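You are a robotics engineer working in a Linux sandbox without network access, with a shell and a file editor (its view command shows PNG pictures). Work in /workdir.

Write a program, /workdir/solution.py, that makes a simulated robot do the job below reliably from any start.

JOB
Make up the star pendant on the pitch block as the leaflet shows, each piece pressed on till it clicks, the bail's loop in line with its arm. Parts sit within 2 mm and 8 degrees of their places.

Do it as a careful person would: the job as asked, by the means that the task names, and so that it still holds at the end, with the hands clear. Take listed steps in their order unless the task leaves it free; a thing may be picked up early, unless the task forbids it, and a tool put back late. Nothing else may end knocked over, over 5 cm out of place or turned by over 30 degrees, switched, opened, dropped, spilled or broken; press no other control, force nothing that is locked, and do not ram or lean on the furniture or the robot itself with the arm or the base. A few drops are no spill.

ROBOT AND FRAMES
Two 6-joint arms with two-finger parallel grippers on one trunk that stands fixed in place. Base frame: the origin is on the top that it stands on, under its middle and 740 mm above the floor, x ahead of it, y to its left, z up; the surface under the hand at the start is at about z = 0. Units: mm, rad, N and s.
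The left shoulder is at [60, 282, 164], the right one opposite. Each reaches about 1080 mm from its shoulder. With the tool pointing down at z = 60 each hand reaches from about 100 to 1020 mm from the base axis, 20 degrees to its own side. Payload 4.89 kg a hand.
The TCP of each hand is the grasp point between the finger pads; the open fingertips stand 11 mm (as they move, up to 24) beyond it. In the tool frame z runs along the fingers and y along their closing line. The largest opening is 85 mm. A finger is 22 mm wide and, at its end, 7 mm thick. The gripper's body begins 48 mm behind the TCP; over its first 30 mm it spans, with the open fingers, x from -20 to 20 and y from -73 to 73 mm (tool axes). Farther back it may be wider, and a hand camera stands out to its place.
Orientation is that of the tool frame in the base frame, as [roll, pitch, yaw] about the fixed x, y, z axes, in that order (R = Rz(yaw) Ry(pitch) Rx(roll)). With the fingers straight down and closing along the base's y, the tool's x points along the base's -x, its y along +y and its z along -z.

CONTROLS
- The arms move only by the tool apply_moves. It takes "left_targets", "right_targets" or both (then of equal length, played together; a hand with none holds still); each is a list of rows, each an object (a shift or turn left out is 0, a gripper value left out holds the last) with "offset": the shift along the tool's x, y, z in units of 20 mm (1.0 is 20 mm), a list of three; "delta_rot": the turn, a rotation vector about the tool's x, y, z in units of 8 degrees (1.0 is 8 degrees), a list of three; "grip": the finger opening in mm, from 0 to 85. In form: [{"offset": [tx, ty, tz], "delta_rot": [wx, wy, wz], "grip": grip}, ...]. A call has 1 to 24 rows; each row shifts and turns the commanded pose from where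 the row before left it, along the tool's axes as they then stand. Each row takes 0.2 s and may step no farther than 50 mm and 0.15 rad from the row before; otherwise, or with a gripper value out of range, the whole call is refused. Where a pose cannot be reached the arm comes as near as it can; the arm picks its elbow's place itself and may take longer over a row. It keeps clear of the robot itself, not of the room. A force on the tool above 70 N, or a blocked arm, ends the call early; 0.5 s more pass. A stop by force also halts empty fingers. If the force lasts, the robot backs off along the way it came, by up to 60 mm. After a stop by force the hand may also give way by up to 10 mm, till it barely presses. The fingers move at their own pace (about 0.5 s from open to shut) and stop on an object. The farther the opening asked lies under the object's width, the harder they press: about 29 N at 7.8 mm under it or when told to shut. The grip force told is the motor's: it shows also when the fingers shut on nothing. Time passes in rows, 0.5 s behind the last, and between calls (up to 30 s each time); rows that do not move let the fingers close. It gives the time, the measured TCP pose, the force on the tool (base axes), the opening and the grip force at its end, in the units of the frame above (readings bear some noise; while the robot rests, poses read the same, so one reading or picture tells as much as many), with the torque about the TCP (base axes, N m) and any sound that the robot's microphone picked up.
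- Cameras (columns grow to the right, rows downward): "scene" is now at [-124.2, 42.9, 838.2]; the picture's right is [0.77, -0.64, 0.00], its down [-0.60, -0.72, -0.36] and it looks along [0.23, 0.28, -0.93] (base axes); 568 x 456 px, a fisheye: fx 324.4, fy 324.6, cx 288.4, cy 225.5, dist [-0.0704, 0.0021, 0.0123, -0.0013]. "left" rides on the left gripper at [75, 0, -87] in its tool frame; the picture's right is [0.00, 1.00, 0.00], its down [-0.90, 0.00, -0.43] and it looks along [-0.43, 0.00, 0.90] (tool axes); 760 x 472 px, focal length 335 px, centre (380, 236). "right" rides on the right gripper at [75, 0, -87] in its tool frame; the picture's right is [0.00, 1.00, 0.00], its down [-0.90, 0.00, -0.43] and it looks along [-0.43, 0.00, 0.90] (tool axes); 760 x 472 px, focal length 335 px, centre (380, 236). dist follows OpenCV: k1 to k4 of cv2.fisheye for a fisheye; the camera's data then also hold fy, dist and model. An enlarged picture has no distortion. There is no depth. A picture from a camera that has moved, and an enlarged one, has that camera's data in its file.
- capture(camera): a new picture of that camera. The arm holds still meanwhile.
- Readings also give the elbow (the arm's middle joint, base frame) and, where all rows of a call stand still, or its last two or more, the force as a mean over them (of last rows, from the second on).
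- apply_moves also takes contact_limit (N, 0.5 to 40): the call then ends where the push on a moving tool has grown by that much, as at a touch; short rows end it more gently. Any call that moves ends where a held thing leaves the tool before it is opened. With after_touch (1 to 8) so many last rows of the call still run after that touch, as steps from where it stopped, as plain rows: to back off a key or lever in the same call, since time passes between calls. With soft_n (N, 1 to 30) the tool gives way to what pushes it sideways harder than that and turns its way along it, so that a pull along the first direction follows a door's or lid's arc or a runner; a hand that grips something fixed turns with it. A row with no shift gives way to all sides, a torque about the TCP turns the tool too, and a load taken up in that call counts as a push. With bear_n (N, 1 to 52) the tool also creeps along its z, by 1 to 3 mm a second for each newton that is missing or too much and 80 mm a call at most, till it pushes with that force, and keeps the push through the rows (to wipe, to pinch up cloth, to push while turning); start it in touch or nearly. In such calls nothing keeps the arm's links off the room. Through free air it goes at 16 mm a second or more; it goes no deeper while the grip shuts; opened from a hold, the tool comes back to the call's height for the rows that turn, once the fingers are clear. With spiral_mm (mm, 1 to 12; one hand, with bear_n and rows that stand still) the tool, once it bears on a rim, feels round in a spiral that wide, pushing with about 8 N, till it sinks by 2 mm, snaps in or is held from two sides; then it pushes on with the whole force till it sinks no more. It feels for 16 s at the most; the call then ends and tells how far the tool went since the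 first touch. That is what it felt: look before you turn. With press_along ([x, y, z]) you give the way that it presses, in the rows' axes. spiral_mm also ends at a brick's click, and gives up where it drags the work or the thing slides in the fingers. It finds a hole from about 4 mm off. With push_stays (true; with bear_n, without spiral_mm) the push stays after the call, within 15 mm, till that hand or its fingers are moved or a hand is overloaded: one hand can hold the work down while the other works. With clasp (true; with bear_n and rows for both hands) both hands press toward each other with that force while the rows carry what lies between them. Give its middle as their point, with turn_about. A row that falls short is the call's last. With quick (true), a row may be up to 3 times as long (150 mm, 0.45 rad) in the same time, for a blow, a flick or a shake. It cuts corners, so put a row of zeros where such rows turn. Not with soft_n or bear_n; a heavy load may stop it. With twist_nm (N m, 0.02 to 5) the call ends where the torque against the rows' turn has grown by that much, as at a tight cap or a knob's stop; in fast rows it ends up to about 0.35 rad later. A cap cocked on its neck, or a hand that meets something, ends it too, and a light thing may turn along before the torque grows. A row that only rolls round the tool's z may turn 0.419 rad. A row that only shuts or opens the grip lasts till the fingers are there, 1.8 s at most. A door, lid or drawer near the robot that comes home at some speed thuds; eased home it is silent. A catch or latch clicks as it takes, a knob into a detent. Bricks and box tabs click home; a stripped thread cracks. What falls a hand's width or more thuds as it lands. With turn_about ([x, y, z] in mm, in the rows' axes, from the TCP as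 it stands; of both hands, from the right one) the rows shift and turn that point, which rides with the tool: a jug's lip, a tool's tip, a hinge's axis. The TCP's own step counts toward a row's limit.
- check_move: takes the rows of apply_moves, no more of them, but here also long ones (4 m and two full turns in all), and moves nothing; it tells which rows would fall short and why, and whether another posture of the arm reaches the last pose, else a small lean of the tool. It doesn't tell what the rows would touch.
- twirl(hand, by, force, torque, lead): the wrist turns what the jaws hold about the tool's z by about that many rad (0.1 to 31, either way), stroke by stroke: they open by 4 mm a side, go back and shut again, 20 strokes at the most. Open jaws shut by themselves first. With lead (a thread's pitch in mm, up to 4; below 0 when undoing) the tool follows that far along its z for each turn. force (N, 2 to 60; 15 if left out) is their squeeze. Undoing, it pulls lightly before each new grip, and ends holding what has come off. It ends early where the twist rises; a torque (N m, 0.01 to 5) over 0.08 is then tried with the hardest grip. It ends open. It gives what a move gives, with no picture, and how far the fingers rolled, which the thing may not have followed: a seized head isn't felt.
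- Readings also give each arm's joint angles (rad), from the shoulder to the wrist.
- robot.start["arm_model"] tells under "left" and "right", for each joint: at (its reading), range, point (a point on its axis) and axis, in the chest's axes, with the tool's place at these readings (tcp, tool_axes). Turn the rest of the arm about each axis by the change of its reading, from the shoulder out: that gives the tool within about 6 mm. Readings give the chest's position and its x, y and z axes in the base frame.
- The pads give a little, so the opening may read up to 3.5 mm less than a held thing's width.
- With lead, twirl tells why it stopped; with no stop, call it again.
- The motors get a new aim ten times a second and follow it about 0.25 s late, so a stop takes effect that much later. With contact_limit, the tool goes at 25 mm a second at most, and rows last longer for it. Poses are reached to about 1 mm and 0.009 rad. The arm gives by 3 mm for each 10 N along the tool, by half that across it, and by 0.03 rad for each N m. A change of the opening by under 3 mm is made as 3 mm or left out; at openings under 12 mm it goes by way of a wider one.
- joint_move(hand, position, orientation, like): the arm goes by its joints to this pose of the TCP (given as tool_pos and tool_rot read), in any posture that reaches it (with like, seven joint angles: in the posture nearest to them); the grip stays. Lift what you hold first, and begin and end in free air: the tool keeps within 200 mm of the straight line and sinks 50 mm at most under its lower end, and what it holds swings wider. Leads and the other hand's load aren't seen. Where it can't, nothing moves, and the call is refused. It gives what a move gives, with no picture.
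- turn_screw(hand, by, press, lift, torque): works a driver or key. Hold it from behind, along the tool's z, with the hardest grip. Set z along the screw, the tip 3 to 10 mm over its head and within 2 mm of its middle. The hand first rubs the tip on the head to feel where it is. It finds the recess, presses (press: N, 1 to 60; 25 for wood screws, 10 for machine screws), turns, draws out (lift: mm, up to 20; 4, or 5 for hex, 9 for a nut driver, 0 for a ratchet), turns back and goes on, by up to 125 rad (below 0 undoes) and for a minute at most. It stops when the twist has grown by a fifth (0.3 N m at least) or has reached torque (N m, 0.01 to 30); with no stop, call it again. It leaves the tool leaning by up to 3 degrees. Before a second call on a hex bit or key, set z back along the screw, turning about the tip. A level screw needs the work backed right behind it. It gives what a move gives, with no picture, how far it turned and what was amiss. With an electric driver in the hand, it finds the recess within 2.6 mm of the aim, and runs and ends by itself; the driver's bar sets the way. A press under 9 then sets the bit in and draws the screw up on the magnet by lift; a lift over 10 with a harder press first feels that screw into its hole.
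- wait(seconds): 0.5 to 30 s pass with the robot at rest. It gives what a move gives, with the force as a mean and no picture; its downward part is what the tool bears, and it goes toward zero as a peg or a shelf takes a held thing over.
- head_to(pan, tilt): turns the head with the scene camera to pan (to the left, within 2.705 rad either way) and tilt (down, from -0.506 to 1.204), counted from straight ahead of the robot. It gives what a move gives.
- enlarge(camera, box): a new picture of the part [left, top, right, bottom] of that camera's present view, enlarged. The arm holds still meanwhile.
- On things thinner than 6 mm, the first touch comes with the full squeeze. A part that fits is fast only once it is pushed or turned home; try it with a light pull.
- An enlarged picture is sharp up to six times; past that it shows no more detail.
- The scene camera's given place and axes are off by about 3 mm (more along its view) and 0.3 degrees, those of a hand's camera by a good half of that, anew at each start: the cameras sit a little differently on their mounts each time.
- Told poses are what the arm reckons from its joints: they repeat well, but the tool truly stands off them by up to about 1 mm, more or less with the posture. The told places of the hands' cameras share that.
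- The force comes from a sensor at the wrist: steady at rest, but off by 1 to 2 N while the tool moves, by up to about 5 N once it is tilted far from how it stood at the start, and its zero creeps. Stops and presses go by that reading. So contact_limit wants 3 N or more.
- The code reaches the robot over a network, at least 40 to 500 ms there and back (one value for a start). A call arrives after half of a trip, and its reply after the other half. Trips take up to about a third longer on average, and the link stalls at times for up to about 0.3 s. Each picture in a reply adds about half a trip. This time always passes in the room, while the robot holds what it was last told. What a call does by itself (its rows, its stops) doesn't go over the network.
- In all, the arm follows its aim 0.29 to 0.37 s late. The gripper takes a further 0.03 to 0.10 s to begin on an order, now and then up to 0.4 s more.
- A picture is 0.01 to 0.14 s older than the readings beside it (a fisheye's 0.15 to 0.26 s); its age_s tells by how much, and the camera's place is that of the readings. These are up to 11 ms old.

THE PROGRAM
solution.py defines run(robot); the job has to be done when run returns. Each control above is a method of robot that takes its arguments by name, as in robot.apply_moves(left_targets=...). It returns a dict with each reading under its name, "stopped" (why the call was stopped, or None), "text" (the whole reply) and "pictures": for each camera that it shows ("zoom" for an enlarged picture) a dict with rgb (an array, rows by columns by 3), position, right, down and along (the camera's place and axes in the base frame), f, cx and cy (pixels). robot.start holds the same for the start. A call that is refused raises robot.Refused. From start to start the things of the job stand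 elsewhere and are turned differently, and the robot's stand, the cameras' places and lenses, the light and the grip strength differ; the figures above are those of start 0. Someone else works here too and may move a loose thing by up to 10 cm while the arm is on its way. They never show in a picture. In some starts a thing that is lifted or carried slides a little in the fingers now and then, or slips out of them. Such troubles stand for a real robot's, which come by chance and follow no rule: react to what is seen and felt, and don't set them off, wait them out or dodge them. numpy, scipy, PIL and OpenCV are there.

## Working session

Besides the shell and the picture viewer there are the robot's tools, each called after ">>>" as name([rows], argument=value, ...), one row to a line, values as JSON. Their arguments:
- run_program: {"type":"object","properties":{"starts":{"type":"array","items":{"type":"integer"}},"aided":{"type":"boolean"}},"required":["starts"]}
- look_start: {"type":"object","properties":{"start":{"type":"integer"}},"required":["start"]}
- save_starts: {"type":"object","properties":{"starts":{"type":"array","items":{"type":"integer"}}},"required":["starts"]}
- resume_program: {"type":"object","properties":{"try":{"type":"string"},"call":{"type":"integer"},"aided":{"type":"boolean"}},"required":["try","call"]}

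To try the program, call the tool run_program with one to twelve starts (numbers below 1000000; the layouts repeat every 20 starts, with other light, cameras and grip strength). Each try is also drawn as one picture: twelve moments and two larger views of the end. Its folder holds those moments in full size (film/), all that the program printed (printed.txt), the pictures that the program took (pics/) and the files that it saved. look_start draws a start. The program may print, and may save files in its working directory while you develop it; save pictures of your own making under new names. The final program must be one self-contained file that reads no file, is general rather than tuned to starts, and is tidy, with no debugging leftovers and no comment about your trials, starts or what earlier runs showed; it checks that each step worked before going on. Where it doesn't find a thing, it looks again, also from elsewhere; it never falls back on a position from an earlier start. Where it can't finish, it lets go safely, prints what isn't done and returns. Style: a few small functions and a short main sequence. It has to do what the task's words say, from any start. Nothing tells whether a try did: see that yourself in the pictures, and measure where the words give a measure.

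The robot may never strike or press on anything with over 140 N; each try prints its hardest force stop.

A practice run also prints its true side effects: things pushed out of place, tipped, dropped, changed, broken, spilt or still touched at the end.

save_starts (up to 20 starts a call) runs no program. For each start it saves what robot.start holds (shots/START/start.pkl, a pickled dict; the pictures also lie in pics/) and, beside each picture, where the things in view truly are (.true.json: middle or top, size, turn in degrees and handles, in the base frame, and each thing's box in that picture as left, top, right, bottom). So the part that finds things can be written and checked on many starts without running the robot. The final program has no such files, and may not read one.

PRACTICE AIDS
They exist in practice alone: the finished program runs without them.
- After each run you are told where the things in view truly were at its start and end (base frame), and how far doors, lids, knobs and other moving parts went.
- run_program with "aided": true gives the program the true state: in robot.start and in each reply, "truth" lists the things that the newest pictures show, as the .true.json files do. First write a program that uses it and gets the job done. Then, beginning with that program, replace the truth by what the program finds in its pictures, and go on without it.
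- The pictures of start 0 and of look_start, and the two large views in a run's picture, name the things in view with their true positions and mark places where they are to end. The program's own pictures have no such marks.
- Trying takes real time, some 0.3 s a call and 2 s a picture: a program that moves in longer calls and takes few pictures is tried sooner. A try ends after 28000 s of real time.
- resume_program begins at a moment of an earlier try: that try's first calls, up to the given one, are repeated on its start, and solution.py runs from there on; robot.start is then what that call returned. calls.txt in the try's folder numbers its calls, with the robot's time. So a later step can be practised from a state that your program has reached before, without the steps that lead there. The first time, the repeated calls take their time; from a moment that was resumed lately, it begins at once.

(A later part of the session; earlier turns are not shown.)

View /workdir/pics/a.png

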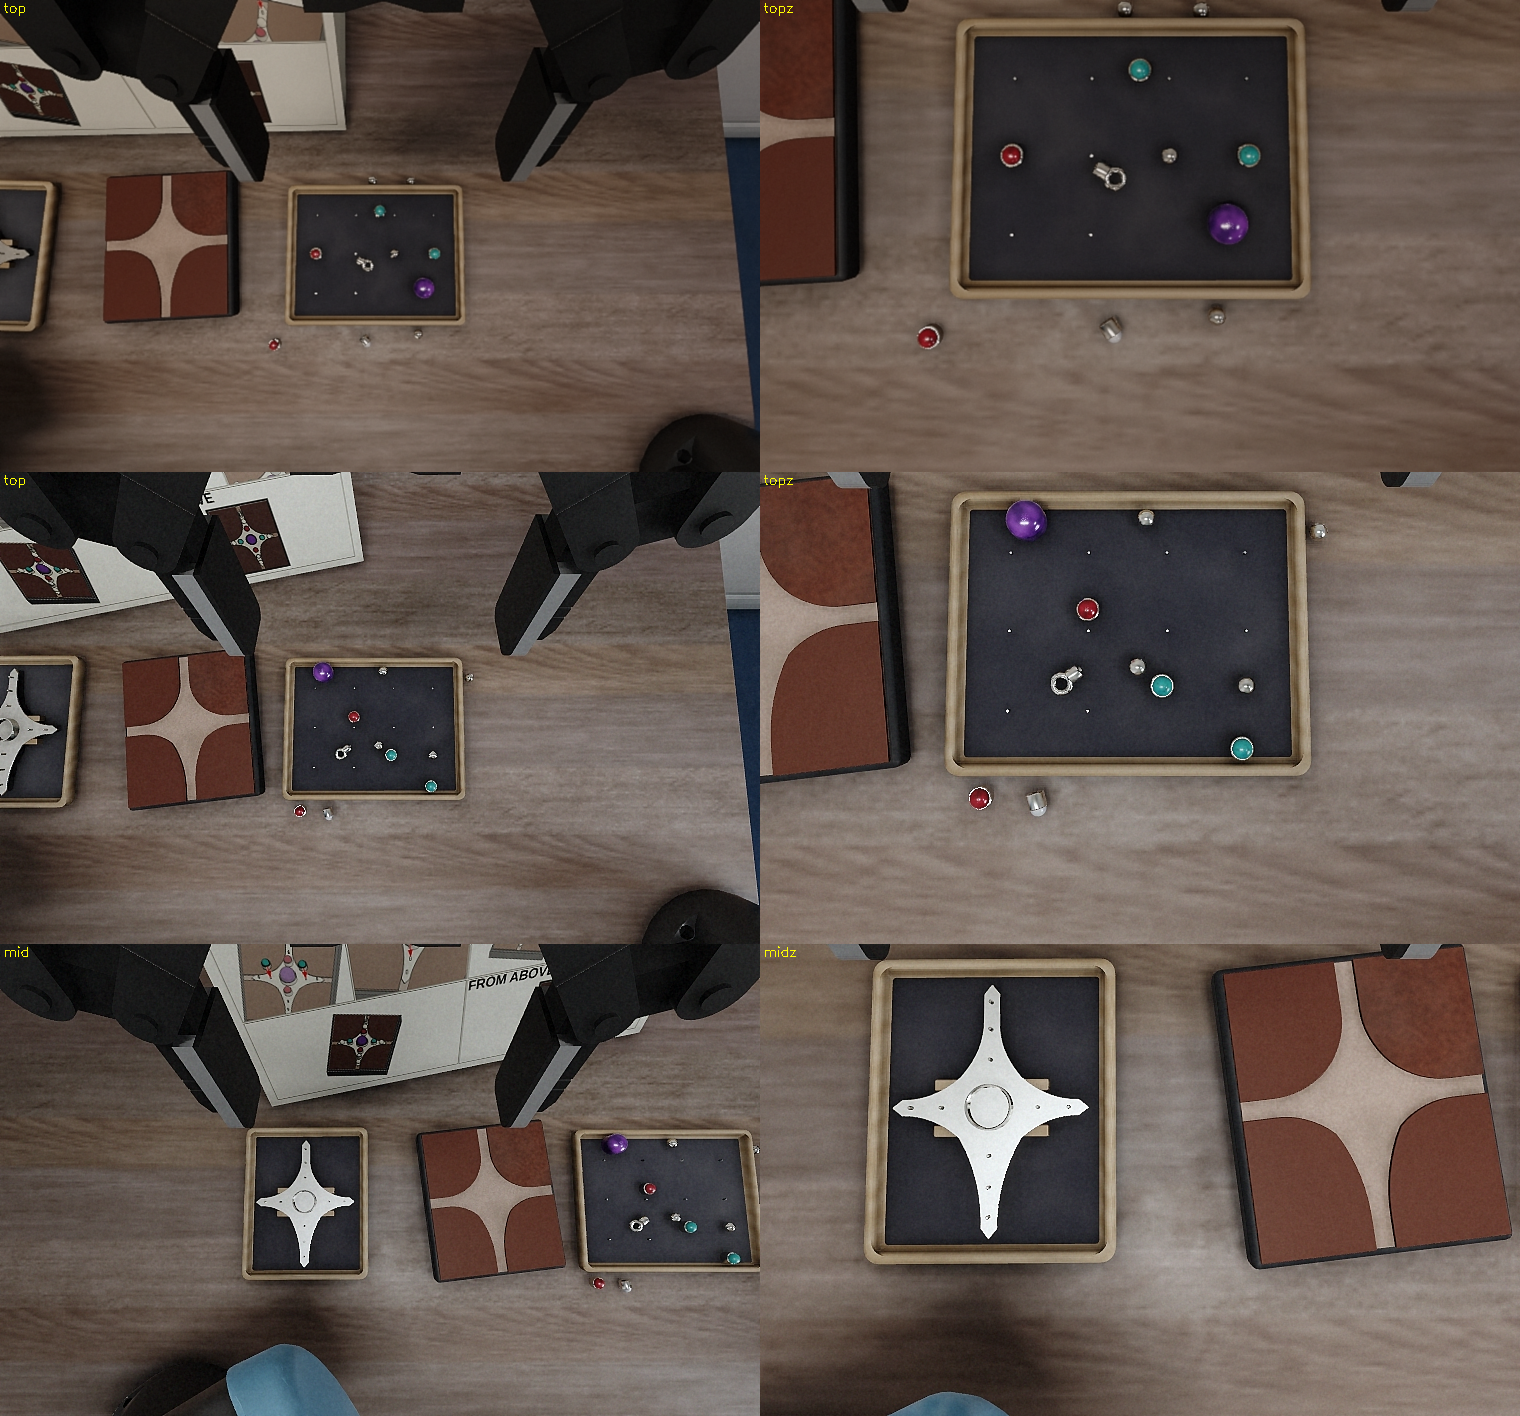

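>>> run_program(starts=[2,3,4,5,6,7,8,9,10], aided=true)

```text
start 2: the program ran to its end; ended at 14 s after 12 calls; force stops 0; side effects: none; picture: runs/005_start2/film.png
truly, at the start (base frame, mm): pitch block middle [318.0, 119.0, 12.0], turned -94.0 degrees; big silver star middle [314.0, 310.0, 17.0], turned -71.0 degrees; amethyst middle [318.0, -107.0, 15.0], turned -161.0 degrees; drilled silver ball middle [382.0, 19.0, 4.0], turned -97.0 degrees; leaflet middle [544.0, 101.0, 133.0], turned -93.0 degrees; plate tray middle [315.0, 310.0, 7.0], turned -71.0 degrees; stone tray middle [303.0, -95.0, 7.0], turned -78.0 degrees
truly, at the end (base frame, mm): pitch block middle [318.0, 119.0, 12.0], turned -94.0 degrees; big silver star middle [314.0, 310.0, 17.0], turned -71.0 degrees; amethyst middle [318.0, -107.0, 15.0], turned -161.0 degrees; garnet setting middle [196.0, -52.0, 6.0], turned -109.0 degrees; garnet setting middle [309.0, -68.0, 12.0], turned -105.0 degrees; turquoise setting middle [243.0, -116.0, 12.0], turned 98.0 degrees; turquoise setting middle [278.0, -145.0, 12.0], turned -20.0 degrees; moonstone setting middle [204.0, -3.0, 5.0], turned 172.0 degrees; drilled silver ball middle [382.0, 19.0, 4.0], turned -97.0 degrees; drilled silver ball middle [353.0, -104.0, 10.0], turned 100.0 degrees; drilled silver ball middle [223.0, -135.0, 4.0], turned 107.0 degrees; bail middle [281.0, 22.0, 3.0], turned -170.0 degrees; plate tray middle [315.0, 310.0, 7.0], turned -71.0 degrees; leaflet middle [544.0, 101.0, 133.0], turned -93.0 degrees; stone tray middle [303.0, -95.0, 7.0], turned -78.0 degrees
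16

start 3: the program ran to its end; ended at 15 s after 12 calls; force stops 0; side effects: none; picture: runs/005_start3/film.png
truly, at the start (base frame, mm): pitch block middle [298.0, 38.0, 12.0], turned -95.0 degrees; big silver star middle [307.0, 196.0, 17.0], turned -90.0 degrees; leaflet middle [538.0, 89.0, 133.0], turned -81.0 degrees
truly, at the end (base frame, mm): pitch block middle [298.0, 38.0, 12.0], turned -95.0 degrees; big silver star middle [307.0, 196.0, 17.0], turned -90.0 degrees; garnet setting middle [314.0, -60.0, 6.0], turned 141.0 degrees; garnet setting middle [303.0, -154.0, 12.0], turned -90.0 degrees; moonstone setting middle [221.0, -95.0, 5.0], turned 26.0 degrees; drilled silver ball middle [387.0, -74.0, 4.0], turned -75.0 degrees; drilled silver ball middle [383.0, -103.0, 4.0], turned -84.0 degrees; bail middle [261.0, -154.0, 16.0], turned -90.0 degrees; plate tray middle [308.0, 196.0, 7.0], turned -90.0 degrees; leaflet middle [538.0, 89.0, 133.0], turned -81.0 degrees
15

start 4: the program ran to its end; ended at 16 s after 12 calls; force stops 0; side effects: none; picture: runs/005_start4/film.png
truly, at the start (base frame, mm): pitch block middle [323.0, 144.0, 12.0], turned -91.0 degrees; big silver star middle [293.0, 354.0, 17.0], turned -106.0 degrees; leaflet middle [548.0, 199.0, 133.0], turned -96.0 degrees; plate tray middle [294.0, 354.0, 7.0], turned -106.0 degrees
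truly, at the end (base frame, mm): pitch block middle [323.0, 144.0, 12.0], turned -91.0 degrees; big silver star middle [293.0, 354.0, 17.0], turned -106.0 degrees; amethyst middle [335.0, -43.0, 15.0], turned 106.0 degrees; garnet setting middle [211.0, -17.0, 6.0], turned 10.0 degrees; garnet setting middle [279.0, 1.0, 12.0], turned -133.0 degrees; turquoise setting middle [258.0, -153.0, 12.0], turned 154.0 degrees; moonstone setting middle [248.0, -17.0, 11.0], turned -11.0 degrees; drilled silver ball middle [271.0, -66.0, 10.0], turned -77.0 degrees; drilled silver ball middle [239.0, -73.0, 10.0], turned -174.0 degrees; drilled silver ball middle [386.0, -164.0, 4.0], turned -117.0 degrees; drilled silver ball middle [299.0, -91.0, 10.0], turned -122.0 degrees; bail middle [278.0, 30.0, 3.0], turned 174.0 degrees; leaflet middle [548.0, 199.0, 133.0], turned -96.0 degrees; plate tray middle [294.0, 354.0, 7.0], turned -106.0 degrees; stone tray middle [303.0, -75.0, 7.0], turned -90.0 degrees
16

start 5: the program ran to its end; ended at 15 s after 12 calls; force stops 0; side effects: none; picture: runs/005_start5/film.png
truly, at the start (base frame, mm): pitch block middle [199.0, 135.0, 12.0], turned -93.0 degrees; big silver star middle [208.0, 320.0, 17.0], turned -89.0 degrees; leaflet middle [433.0, 84.0, 133.0], turned -83.0 degrees
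truly, at the end (base frame, mm): pitch block middle [199.0, 135.0, 12.0], turned -93.0 degrees; big silver star middle [208.0, 320.0, 17.0], turned -89.0 degrees; amethyst middle [158.0, -139.0, 15.0], turned -75.0 degrees; garnet setting middle [203.0, -12.0, 12.0], turned -90.0 degrees; garnet setting middle [109.0, -61.0, 6.0], turned -85.0 degrees; turquoise setting middle [248.0, -125.0, 12.0], turned 79.0 degrees; turquoise setting middle [285.0, -102.0, 6.0], turned 41.0 degrees; moonstone setting middle [194.0, 27.0, 5.0], turned -120.0 degrees; drilled silver ball middle [245.0, -12.0, 10.0], turned -90.0 degrees; drilled silver ball middle [218.0, 4.0, 10.0], turned 8.0 degrees; drilled silver ball middle [256.0, 29.0, 4.0], turned 176.0 degrees; bail middle [175.0, -55.0, 9.0], turned -142.0 degrees; leaflet middle [433.0, 84.0, 133.0], turned -83.0 degrees; plate tray middle [209.0, 320.0, 7.0], turned -89.0 degrees; stone tray middle [203.0, -75.0, 7.0], turned -90.0 degrees
15

start 6: the program ran to its end; ended at 16 s after 12 calls; force stops 0; side effects: none; picture: runs/005_start6/film.png
truly, at the start (base frame, mm): pitch block middle [303.0, 110.0, 12.0], turned -94.0 degrees; big silver star middle [337.0, 357.0, 17.0], turned -81.0 degrees; leaflet middle [549.0, 153.0, 133.0], turned -89.0 degrees; plate tray middle [338.0, 357.0, 7.0], turned -81.0 degrees
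truly, at the end (base frame, mm): pitch block middle [303.0, 110.0, 12.0], turned -94.0 degrees; big silver star middle [337.0, 357.0, 17.0], turned -81.0 degrees; amethyst middle [249.0, -133.0, 15.0], turned 150.0 degrees; garnet setting middle [309.0, 7.0, 12.0], turned -117.0 degrees; garnet setting middle [303.0, -54.0, 12.0], turned -90.0 degrees; turquoise setting middle [392.0, -6.0, 6.0], turned -123.0 degrees; moonstone setting middle [215.0, -13.0, 5.0], turned -162.0 degrees; drilled silver ball middle [294.0, -99.0, 10.0], turned 77.0 degrees; drilled silver ball middle [341.0, -143.0, 10.0], turned 41.0 degrees; drilled silver ball middle [316.0, -29.0, 10.0], turned -165.0 degrees; drilled silver ball middle [386.0, -176.0, 4.0], turned -58.0 degrees; bail middle [261.0, -38.0, 9.0], turned 69.0 degrees; plate tray middle [338.0, 357.0, 7.0], turned -81.0 degrees; leaflet middle [549.0, 153.0, 133.0], turned -89.0 degrees; stone tray middle [303.0, -75.0, 7.0], turned -90.0 degrees
16

start 7: the program ran to its end; ended at 15 s after 12 calls; force stops 0; side effects: none; picture: runs/005_start7/film.png
truly, at the start (base frame, mm): pitch block middle [269.0, 104.0, 12.0], turned -93.0 degrees; big silver star middle [262.0, 272.0, 17.0], turned -84.0 degrees; leaflet middle [491.0, 36.0, 133.0], turned -97.0 degrees; plate tray middle [263.0, 273.0, 7.0], turned -84.0 degrees
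truly, at the end (base frame, mm): pitch block middle [269.0, 104.0, 12.0], turned -93.0 degrees; big silver star middle [262.0, 272.0, 17.0], turned -84.0 degrees; amethyst middle [295.0, -167.0, 15.0], turned -159.0 degrees; garnet setting middle [255.0, -24.0, 6.0], turned -87.0 degrees; garnet setting middle [253.0, -54.0, 12.0], turned -151.0 degrees; moonstone setting middle [225.0, -65.0, 11.0], turned 8.0 degrees; drilled silver ball middle [335.0, -123.0, 4.0], turned 49.0 degrees; drilled silver ball middle [376.0, -20.0, 5.0], turned 11.0 degrees; drilled silver ball middle [289.0, -21.0, 4.0], turned -155.0 degrees; drilled silver ball middle [317.0, -23.0, 4.0], turned -33.0 degrees; bail middle [263.0, -95.0, 9.0], turned -177.0 degrees; plate tray middle [263.0, 273.0, 7.0], turned -84.0 degrees; leaflet middle [491.0, 36.0, 133.0], turned -97.0 degrees; stone tray middle [253.0, -125.0, 7.0], turned -90.0 degrees
16

start 8: the program ran to its end; ended at 14 s after 12 calls; force stops 0; side effects: none; picture: runs/005_start8/film.png
truly, at the start (base frame, mm): pitch block middle [304.0, 142.0, 12.0], turned -101.0 degrees; big silver star middle [329.0, 326.0, 17.0], turned -94.0 degrees; drilled silver ball middle [429.0, -54.0, 4.0], turned -19.0 degrees; leaflet middle [546.0, 26.0, 133.0], turned -86.0 degrees; stone tray middle [303.0, -75.0, 7.0], turned -90.0 degrees; plate tray middle [330.0, 326.0, 7.0], turned -94.0 degrees
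truly, at the end (base frame, mm): pitch block middle [304.0, 142.0, 12.0], turned -101.0 degrees; big silver star middle [329.0, 326.0, 17.0], turned -94.0 degrees; amethyst middle [248.0, -150.0, 15.0], turned -177.0 degrees; garnet setting middle [270.0, 33.0, 6.0], turned -105.0 degrees; garnet setting middle [291.0, -16.0, 12.0], turned 83.0 degrees; turquoise setting middle [356.0, -1.0, 12.0], turned -167.0 degrees; turquoise setting middle [291.0, -155.0, 12.0], turned 87.0 degrees; moonstone setting middle [214.0, -55.0, 5.0], turned 54.0 degrees; drilled silver ball middle [328.0, -88.0, 10.0], turned 18.0 degrees; drilled silver ball middle [241.0, -79.0, 10.0], turned -133.0 degrees; drilled silver ball middle [429.0, -54.0, 4.0], turned -19.0 degrees; drilled silver ball middle [323.0, -34.0, 10.0], turned 137.0 degrees; bail middle [305.0, -2.0, 9.0], turned -89.0 degrees; plate tray middle [330.0, 326.0, 7.0], turned -94.0 degrees; leaflet middle [546.0, 26.0, 133.0], turned -86.0 degrees; stone tray middle [303.0, -75.0, 7.0], turned -90.0 degrees
16

start 9: the program ran to its end; ended at 14 s after 12 calls; force stops 0; side effects: none; picture: runs/005_start9/film.png
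truly, at the start (base frame, mm): pitch block middle [303.0, 151.0, 12.0], turned -93.0 degrees; big silver star middle [298.0, 344.0, 17.0], turned -113.0 degrees; drilled silver ball middle [387.0, -17.0, 4.0], turned -117.0 degrees; drilled silver ball middle [353.0, -41.0, 10.0], turned -128.0 degrees; leaflet middle [534.0, 56.0, 133.0], turned -94.0 degrees; plate tray middle [298.0, 344.0, 7.0], turned -113.0 degrees; stone tray middle [303.0, -75.0, 7.0], turned -90.0 degrees
truly, at the end (base frame, mm): pitch block middle [303.0, 151.0, 12.0], turned -93.0 degrees; big silver star middle [298.0, 344.0, 17.0], turned -113.0 degrees; amethyst middle [267.0, -132.0, 15.0], turned 11.0 degrees; garnet setting middle [303.0, -12.0, 12.0], turned -90.0 degrees; garnet setting middle [214.0, -56.0, 6.0], turned -135.0 degrees; turquoise setting middle [330.0, -124.0, 12.0], turned -134.0 degrees; turquoise setting middle [342.0, -176.0, 6.0], turned 89.0 degrees; moonstone setting middle [241.0, -30.0, 11.0], turned -179.0 degrees; drilled silver ball middle [316.0, -67.0, 10.0], turned 114.0 degrees; drilled silver ball middle [387.0, -17.0, 4.0], turned -117.0 degrees; drilled silver ball middle [375.0, -180.0, 4.0], turned -76.0 degrees; drilled silver ball middle [353.0, -41.0, 10.0], turned -128.0 degrees; bail middle [226.0, 28.0, 3.0], turned 102.0 degrees; plate tray middle [298.0, 344.0, 7.0], turned -113.0 degrees; leaflet middle [534.0, 56.0, 133.0], turned -94.0 degrees; stone tray middle [303.0, -75.0, 7.0], turned -90.0 degrees
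16

start 10: the program ran to its end; ended at 18 s after 12 calls; force stops 0; side effects: none; picture: runs/005_start10/film.png
truly, at the start (base frame, mm): pitch block middle [307.0, 138.0, 12.0], turned -81.0 degrees; big silver star middle [293.0, 342.0, 17.0], turned -106.0 degrees; drilled silver ball middle [383.0, -142.0, 4.0], turned -137.0 degrees; leaflet middle [544.0, 82.0, 133.0], turned -98.0 degrees; stone tray middle [303.0, -75.0, 7.0], turned -90.0 degrees; plate tray middle [294.0, 342.0, 7.0], turned -106.0 degrees
truly, at the end (base frame, mm): pitch block middle [307.0, 138.0, 12.0], turned -81.0 degrees; big silver star middle [293.0, 342.0, 17.0], turned -106.0 degrees; amethyst middle [259.0, -92.0, 15.0], turned -60.0 degrees; garnet setting middle [249.0, 27.0, 6.0], turned -52.0 degrees; garnet setting middle [303.0, -54.0, 12.0], turned -90.0 degrees; turquoise setting middle [338.0, -108.0, 12.0], turned 100.0 degrees; turquoise setting middle [303.0, -138.0, 12.0], turned -90.0 degrees; moonstone setting middle [277.0, 6.0, 11.0], turned -1.0 degrees; drilled silver ball middle [365.0, -72.0, 10.0], turned -104.0 degrees; drilled silver ball middle [383.0, -142.0, 4.0], turned -137.0 degrees; drilled silver ball middle [338.0, 29.0, 4.0], turned -58.0 degrees; drilled silver ball middle [219.0, -113.0, 4.0], turned -104.0 degrees; bail middle [209.0, -6.0, 3.0], turned 78.0 degrees; plate tray middle [294.0, 342.0, 7.0], turned -106.0 degrees; leaflet middle [544.0, 82.0, 133.0], turned -98.0 degrees; stone tray middle [303.0, -75.0, 7.0], turned -90.0 degrees
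16
```

>>> run_program(starts=[11,12,13,14,15,16,17,18,19], aided=true)

```text
start 11: the program ran to its end; ended at 14 s after 12 calls; force stops 0; side effects: none; picture: runs/006_start11/film.png
truly, at the start (base frame, mm): pitch block middle [317.0, 149.0, 12.0], turned -88.0 degrees; big silver star middle [311.0, 305.0, 17.0], turned -87.0 degrees; amethyst middle [361.0, -138.0, 15.0], turned 159.0 degrees; drilled silver ball middle [385.0, -14.0, 4.0], turned -99.0 degrees; leaflet middle [533.0, 156.0, 133.0], turned -95.0 degrees; plate tray middle [312.0, 305.0, 7.0], turned -87.0 degrees
truly, at the end (base frame, mm): pitch block middle [317.0, 149.0, 12.0], turned -88.0 degrees; big silver star middle [311.0, 305.0, 17.0], turned -87.0 degrees; amethyst middle [361.0, -138.0, 15.0], turned 159.0 degrees; garnet setting middle [218.0, -13.0, 6.0], turned 119.0 degrees; garnet setting middle [257.0, 30.0, 6.0], turned 71.0 degrees; turquoise setting middle [208.0, -69.0, 6.0], turned 8.0 degrees; turquoise setting middle [305.0, -115.0, 12.0], turned -93.0 degrees; moonstone setting middle [288.0, -20.0, 11.0], turned 99.0 degrees; drilled silver ball middle [356.0, -44.0, 10.0], turned -155.0 degrees; drilled silver ball middle [256.0, -115.0, 10.0], turned 63.0 degrees; drilled silver ball middle [385.0, -14.0, 4.0], turned -99.0 degrees; drilled silver ball middle [220.0, -130.0, 4.0], turned 162.0 degrees; bail middle [261.0, -54.0, 16.0], turned -90.0 degrees; plate tray middle [312.0, 305.0, 7.0], turned -87.0 degrees; leaflet middle [533.0, 156.0, 133.0], turned -95.0 degrees; stone tray middle [303.0, -75.0, 7.0], turned -90.0 degrees
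16

start 12: the program ran to its end; ended at 13 s after 12 calls; force stops 0; side effects: none; picture: runs/006_start12/film.png
truly, at the start (base frame, mm): pitch block middle [318.0, 154.0, 12.0], turned -92.0 degrees; big silver star middle [297.0, 355.0, 17.0], turned -111.0 degrees; amethyst middle [211.0, -204.0, 9.0], turned -79.0 degrees; turquoise setting middle [351.0, -25.0, 12.0], turned 61.0 degrees; drilled silver ball middle [351.0, 12.0, 10.0], turned 106.0 degrees; drilled silver ball middle [392.0, -188.0, 4.0], turned -24.0 degrees; leaflet middle [546.0, 2.0, 133.0], turned -80.0 degrees; plate tray middle [298.0, 354.0, 7.0], turned -111.0 degrees; stone tray middle [311.0, -70.0, 7.0], turned -89.0 degrees
truly, at the end (base frame, mm): pitch block middle [318.0, 154.0, 12.0], turned -92.0 degrees; big silver star middle [297.0, 355.0, 17.0], turned -111.0 degrees; amethyst middle [211.0, -204.0, 9.0], turned -79.0 degrees; garnet setting middle [219.0, 18.0, 6.0], turned 109.0 degrees; garnet setting middle [220.0, -56.0, 6.0], turned -29.0 degrees; turquoise setting middle [282.0, -103.0, 12.0], turned 85.0 degrees; turquoise setting middle [351.0, -25.0, 12.0], turned 61.0 degrees; moonstone setting middle [312.0, -55.0, 11.0], turned -164.0 degrees; drilled silver ball middle [351.0, 12.0, 10.0], turned 106.0 degrees; drilled silver ball middle [248.0, -94.0, 10.0], turned 100.0 degrees; drilled silver ball middle [392.0, -188.0, 4.0], turned -24.0 degrees; drilled silver ball middle [319.0, -148.0, 10.0], turned 127.0 degrees; bail middle [304.0, -31.0, 9.0], turned 91.0 degrees; plate tray middle [298.0, 354.0, 7.0], turned -111.0 degrees; leaflet middle [546.0, 2.0, 133.0], turned -80.0 degrees; stone tray middle [311.0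, -70.0, 7.0], turned -89.0 degrees
16

start 13: the program ran to its end; ended at 16 s after 12 calls; force stops 0; side effects: none; picture: runs/006_start13/film.png
truly, at the start (base frame, mm): pitch block middle [267.0, 124.0, 12.0], turned -99.0 degrees; big silver star middle [271.0, 309.0, 17.0], turned -88.0 degrees; leaflet middle [491.0, 65.0, 133.0], turned -97.0 degrees; plate tray middle [272.0, 309.0, 7.0], turned -88.0 degrees; stone tray middle [253.0, -75.0, 7.0], turned -90.0 degrees
truly, at the end (base frame, mm): pitch block middle [267.0, 124.0, 12.0], turned -99.0 degrees; big silver star middle [271.0, 309.0, 17.0], turned -88.0 degrees; amethyst middle [278.0, -74.0, 15.0], turned 26.0 degrees; garnet setting middle [253.0, -12.0, 12.0], turned -90.0 degrees; garnet setting middle [159.0, 11.0, 6.0], turned 47.0 degrees; turquoise setting middle [270.0, -121.0, 12.0], turned 72.0 degrees; turquoise setting middle [286.0, 6.0, 12.0], turned -17.0 degrees; moonstone setting middle [227.0, -7.0, 11.0], turned 81.0 degrees; drilled silver ball middle [168.0, -95.0, 4.0], turned -4.0 degrees; drilled silver ball middle [194.0, -159.0, 10.0], turned -65.0 degrees; drilled silver ball middle [306.0, -147.0, 10.0], turned -128.0 degrees; bail middle [158.0, -49.0, 3.0], turned 52.0 degrees; plate tray middle [272.0, 309.0, 7.0], turned -88.0 degrees; leaflet middle [491.0, 65.0, 133.0], turned -97.0 degrees; stone tray middle [253.0, -75.0, 7.0], turned -90.0 degrees
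16

start 14: the program ran to its end; ended at 16 s after 12 calls; force stops 0; side effects: none; picture: runs/006_start14/film.png
truly, at the start (base frame, mm): pitch block middle [313.0, 94.0, 12.0], turned 77.0 degrees; big silver star middle [307.0, 304.0, 17.0], turned -83.0 degrees; leaflet middle [532.0, 55.0, 133.0], turned -90.0 degrees; plate tray middle [308.0, 304.0, 7.0], turned -83.0 degrees
truly, at the end (base frame, mm): pitch block middle [313.0, 94.0, 12.0], turned 77.0 degrees; big silver star middle [307.0, 304.0, 17.0], turned -83.0 degrees; amethyst middle [263.0, -165.0, 15.0], turned -90.0 degrees; garnet setting middle [283.0, -100.0, 12.0], turned -85.0 degrees; garnet setting middle [274.0, -22.0, 6.0], turned 140.0 degrees; turquoise setting middle [303.0, -146.0, 12.0], turned -90.0 degrees; moonstone setting middle [206.0, -43.0, 5.0], turned 150.0 degrees; drilled silver ball middle [251.0, -132.0, 10.0], turned -112.0 degrees; drilled silver ball middle [386.0, -45.0, 4.0], turned 1.0 degrees; drilled silver ball middle [332.0, -78.0, 10.0], turned 119.0 degrees; bail middle [314.0, -19.0, 3.0], turned -88.0 degrees; plate tray middle [308.0, 304.0, 7.0], turned -83.0 degrees; leaflet middle [532.0, 55.0, 133.0], turned -90.0 degrees; stone tray middle [303.0, -125.0, 7.0], turned -90.0 degrees
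16

start 15: the program ran to its end; ended at 18 s after 12 calls; force stops 0; side effects: none; picture: runs/006_start15/film.png
truly, at the start (base frame, mm): pitch block middle [312.0, 140.0, 12.0], turned -86.0 degrees; big silver star middle [293.0, 342.0, 17.0], turned -101.0 degrees; leaflet middle [545.0, 159.0, 133.0], turned -100.0 degrees; plate tray middle [294.0, 342.0, 7.0], turned -101.0 degrees
truly, at the end (base frame, mm): pitch block middle [312.0, 140.0, 12.0], turned -86.0 degrees; big silver star middle [293.0, 342.0, 17.0], turned -101.0 degrees; amethyst middle [263.0, -115.0, 15.0], turned -90.0 degrees; garnet setting middle [306.0, 7.0, 12.0], turned -73.0 degrees; garnet setting middle [222.0, -57.0, 6.0], turned -159.0 degrees; turquoise setting middle [271.0, -151.0, 12.0], turned 66.0 degrees; turquoise setting middle [220.0, -129.0, 6.0], turned 100.0 degrees; moonstone setting middle [250.0, 8.0, 11.0], turned -180.0 degrees; drilled silver ball middle [310.0, -148.0, 10.0], turned -89.0 degrees; drilled silver ball middle [307.0, -73.0, 10.0], turned -33.0 degrees; drilled silver ball middle [352.0, -74.0, 10.0], turned 13.0 degrees; drilled silver ball middle [343.0, -14.0, 11.0], turned 5.0 degrees; bail middle [261.0, -22.0, 9.0], turned 87.0 degrees; plate tray middle [294.0, 342.0, 7.0], turned -101.0 degrees; leaflet middle [545.0, 159.0, 133.0], turned -100.0 degrees; stone tray middle [303.0, -75.0, 7.0], turned -90.0 degrees
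16

start 16: the program ran to its end; ended at 16 s after 12 calls; force stops 0; side effects: none; picture: runs/006_start16/film.png
truly, at the start (base frame, mm): pitch block middle [318.0, 146.0, 12.0], turned -97.0 degrees; big silver star middle [297.0, 337.0, 17.0], turned -89.0 degrees; amethyst middle [180.0, -124.0, 9.0], turned -164.0 degrees; leaflet middle [527.0, 108.0, 133.0], turned -88.0 degrees; stone tray middle [303.0, -75.0, 7.0], turned -90.0 degrees; plate tray middle [298.0, 337.0, 7.0], turned -89.0 degrees
truly, at the end (base frame, mm): pitch block middle [318.0, 146.0, 12.0], turned -97.0 degrees; big silver star middle [297.0, 337.0, 17.0], turned -89.0 degrees; amethyst middle [180.0, -124.0, 9.0], turned -164.0 degrees; garnet setting middle [270.0, -33.0, 12.0], turned 52.0 degrees; garnet setting middle [255.0, -63.0, 12.0], turned 172.0 degrees; turquoise setting middle [362.0, -86.0, 12.0], turned 167.0 degrees; turquoise setting middle [243.0, -156.0, 12.0], turned -130.0 degrees; moonstone setting middle [255.0, 26.0, 5.0], turned 2.0 degrees; drilled silver ball middle [326.0, -103.0, 10.0], turned -104.0 degrees; drilled silver ball middle [282.0, -143.0, 10.0], turned 113.0 degrees; drilled silver ball middle [332.0, -129.0, 10.0], turned -160.0 degrees; drilled silver ball middle [259.0, -98.0, 10.0], turned -124.0 degrees; bail middle [221.0, 0.0, 3.0], turned 11.0 degrees; plate tray middle [298.0, 337.0, 7.0], turned -89.0 degrees; leaflet middle [527.0, 108.0, 133.0], turned -88.0 degrees; stone tray middle [303.0, -75.0, 7.0], turned -90.0 degrees
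16

start 17: the program ran to its end; ended at 14 s after 12 calls; force stops 0; side effects: none; picture: runs/006_start17/film.png
truly, at the start (base frame, mm): pitch block middle [319.0, 126.0, 12.0], turned 91.0 degrees; big silver star middle [301.0, 358.0, 17.0], turned -99.0 degrees; amethyst middle [248.0, -104.0, 15.0], turned 155.0 degrees; leaflet middle [519.0, 139.0, 133.0], turned -91.0 degrees; plate tray middle [302.0, 357.0, 7.0], turned -99.0 degrees; stone tray middle [303.0, -75.0, 7.0], turned -90.0 degrees
truly, at the end (base frame, mm): pitch block middle [319.0, 126.0, 12.0], turned 91.0 degrees; big silver star middle [301.0, 358.0, 17.0], turned -99.0 degrees; amethyst middle [248.0, -104.0, 15.0], turned 155.0 degrees; garnet setting middle [303.0, -12.0, 12.0], turned -90.0 degrees; garnet setting middle [240.0, 29.0, 6.0], turned 53.0 degrees; turquoise setting middle [210.0, -167.0, 6.0], turned -126.0 degrees; turquoise setting middle [354.0, -49.0, 12.0], turned -47.0 degrees; moonstone setting middle [207.0, -18.0, 5.0], turned -115.0 degrees; drilled silver ball middle [323.0, -41.0, 10.0], turned 139.0 degrees; drilled silver ball middle [302.0, -179.0, 4.0], turned -7.0 degrees; drilled silver ball middle [342.0, -1.0, 10.0], turned -156.0 degrees; bail middle [287.0, -52.0, 9.0], turned -130.0 degrees; leaflet middle [519.0, 139.0, 133.0], turned -91.0 degrees; plate tray middle [302.0, 357.0, 7.0], turned -99.0 degrees; stone tray middle [303.0, -75.0, 7.0], turned -90.0 degrees
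16

start 18: the program ran to its end; ended at 15 s after 12 calls; force stops 0; side effects: none; picture: runs/006_start18/film.png
truly, at the start (base frame, mm): pitch block middle [305.0, 152.0, 12.0], turned -89.0 degrees; big silver star middle [299.0, 311.0, 17.0], turned -88.0 degrees; amethyst middle [263.0, -115.0, 15.0], turned -90.0 degrees; turquoise setting middle [399.0, -78.0, 6.0], turned 5.0 degrees; leaflet middle [543.0, 65.0, 133.0], turned -98.0 degrees; plate tray middle [300.0, 311.0, 7.0], turned -88.0 degrees; stone tray middle [303.0, -75.0, 7.0], turned -90.0 degrees
truly, at the end (base frame, mm): pitch block middle [305.0, 152.0, 12.0], turned -89.0 degrees; big silver star middle [299.0, 311.0, 17.0], turned -88.0 degrees; amethyst middle [263.0, -115.0, 15.0], turned -90.0 degrees; garnet setting middle [248.0, -64.0, 12.0], turned 165.0 degrees; garnet setting middle [303.0, -54.0, 12.0], turned -90.0 degrees; turquoise setting middle [293.0, -156.0, 12.0], turned -59.0 degrees; turquoise setting middle [399.0, -78.0, 6.0], turned 5.0 degrees; moonstone setting middle [276.0, -9.0, 11.0], turned -148.0 degrees; drilled silver ball middle [323.0, -105.0, 10.0], turned -97.0 degrees; drilled silver ball middle [355.0, -137.0, 10.0], turned -69.0 degrees; drilled silver ball middle [220.0, -75.0, 4.0], turned 91.0 degrees; drilled silver ball middle [249.0, -153.0, 10.0], turned 49.0 degrees; bail middle [315.0, 27.0, 3.0], turned 1.0 degrees; plate tray middle [300.0, 311.0, 7.0], turned -88.0 degrees; leaflet middle [543.0, 65.0, 133.0], turned -98.0 degrees; stone tray middle [303.0, -75.0, 7.0], turned -90.0 degrees
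16

start 19: the program ran to its end; ended at 14 s after 12 calls; force stops 0; side effects: none; picture: runs/006_start19/film.png
truly, at the start (base frame, mm): pitch block middle [278.0, 95.0, 12.0], turned -90.0 degrees; big silver star middle [269.0, 275.0, 17.0], turned -82.0 degrees; amethyst middle [223.0, -136.0, 15.0], turned 5.0 degrees; leaflet middle [488.0, 35.0, 133.0], turned -95.0 degrees; plate tray middle [270.0, 276.0, 7.0], turned -82.0 degrees
truly, at the end (base frame, mm): pitch block middle [278.0, 95.0, 12.0], turned -90.0 degrees; big silver star middle [269.0, 275.0, 17.0], turned -82.0 degrees; amethyst middle [223.0, -136.0, 15.0], turned 5.0 degrees; garnet setting middle [231.0, -20.0, 6.0], turned 50.0 degrees; garnet setting middle [171.0, -48.0, 6.0], turned 139.0 degrees; moonstone setting middle [233.0, -50.0, 11.0], turned -127.0 degrees; drilled silver ball middle [280.0, -139.0, 10.0], turned 43.0 degrees; drilled silver ball middle [310.0, -131.0, 10.0], turned -154.0 degrees; bail middle [211.0, -104.0, 16.0], turned -90.0 degrees; plate tray middle [270.0, 276.0, 7.0], turned -82.0 degrees; leaflet middle [488.0, 35.0, 133.0], turned -95.0 degrees; stone tray middle [253.0, -125.0, 7.0], turned -90.0 degrees
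16
```

```bash
cd /workdir; python3 -c "
import pickle,glob,numpy as np,cv2
ims=[]
for s in range(20):
    d=glob.glob(f'runs/00[456]_start{s}')[0]
    r=pickle.load(open(d+'/topz.pkl','rb'))
    print(s,[(t['name'][:4],t['tilt'],t['size']) for t in r['truth'] if t['tilt']!=0 and 'bail'!=t['name']][:5],[(t['tilt'],t['size']) for t in r['truth'] if t['name']=='bail'], len(r['truth']))
    im=r['pictures']['zoom']['rgb'][::-1,::-1,::-1][0:420,60:700]
    im=np.ascontiguousarray(im);cv2.putText(im,str(s),(3,20),0,.7,(0,255,255),2);ims.append(im)
for k in range(2):
    cv2.imwrite(f'pics/m{k}.png',np.vstack([np.hstack(ims[2+k*9+i*3:2+k*9+i*3+3]) for i in range(3)]))
"
```

```text
0 [('moon', 90, [10.0, 10.0, 12.0])] [(101, [8.0, 15.0, 20.0])] 16
1 [('moon', 90, [10.0, 10.0, 12.0]), ('dril', 85, [10.0, 10.0, 9.0])] [(101, [8.0, 15.0, 20.0])] 16
2 [('moon', 90, [10.0, 10.0, 12.0])] [(101, [8.0, 15.0, 20.0])] 16
3 [('moon', 90, [10.0, 10.0, 12.0])] [(0, [8.0, 15.0, 20.0])] 15
4 [('moon', 90, [10.0, 10.0, 12.0])] [(101, [8.0, 15.0, 20.0])] 16
5 [('moon', 90, [10.0, 10.0, 12.0])] [(101, [8.0, 15.0, 20.0])] 15
6 [('moon', 90, [10.0, 10.0, 12.0])] [(101, [8.0, 15.0, 20.0])] 16
7 [('moon', 90, [10.0, 10.0, 12.0]), ('dril', 85, [10.0, 10.0, 9.0])] [(101, [8.0, 15.0, 20.0])] 16
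8 [('moon', 90, [10.0, 10.0, 12.0])] [(101, [8.0, 15.0, 20.0])] 16
9 [('moon', 90, [10.0, 10.0, 12.0])] [(101, [8.0, 15.0, 20.0])] 16
10 [('moon', 90, [10.0, 10.0, 12.0])] [(101, [8.0, 15.0, 20.0])] 16
11 [('moon', 90, [10.0, 10.0, 12.0])] [(0, [8.0, 15.0, 20.0])] 16
12 [('amet', 169, [21.0, 21.0, 17.0]), ('moon', 90, [10.0, 10.0, 12.0])] [(101, [8.0, 15.0, 20.0])] 16
13 [('moon', 90, [10.0, 10.0, 12.0])] [(101, [8.0, 15.0, 20.0])] 16
14 [('moon', 90, [10.0, 10.0, 12.0])] [(101, [8.0, 15.0, 20.0])] 16
15 [('moon', 90, [10.0, 10.0, 12.0])] [(101, [8.0, 15.0, 20.0])] 16
16 [('amet', 180, [21.0, 21.0, 17.0]), ('moon', 90, [10.0, 10.0, 12.0])] [(101, [8.0, 15.0, 20.0])] 16
17 [('moon', 90, [10.0, 10.0, 12.0])] [(101, [8.0, 15.0, 20.0])] 16
18 [('moon', 90, [10.0, 10.0, 12.0])] [(101, [8.0, 15.0, 20.0])] 16
19 [('moon', 90, [10.0, 10.0, 12.0])] [(0, [8.0, 15.0, 20.0])] 16
```

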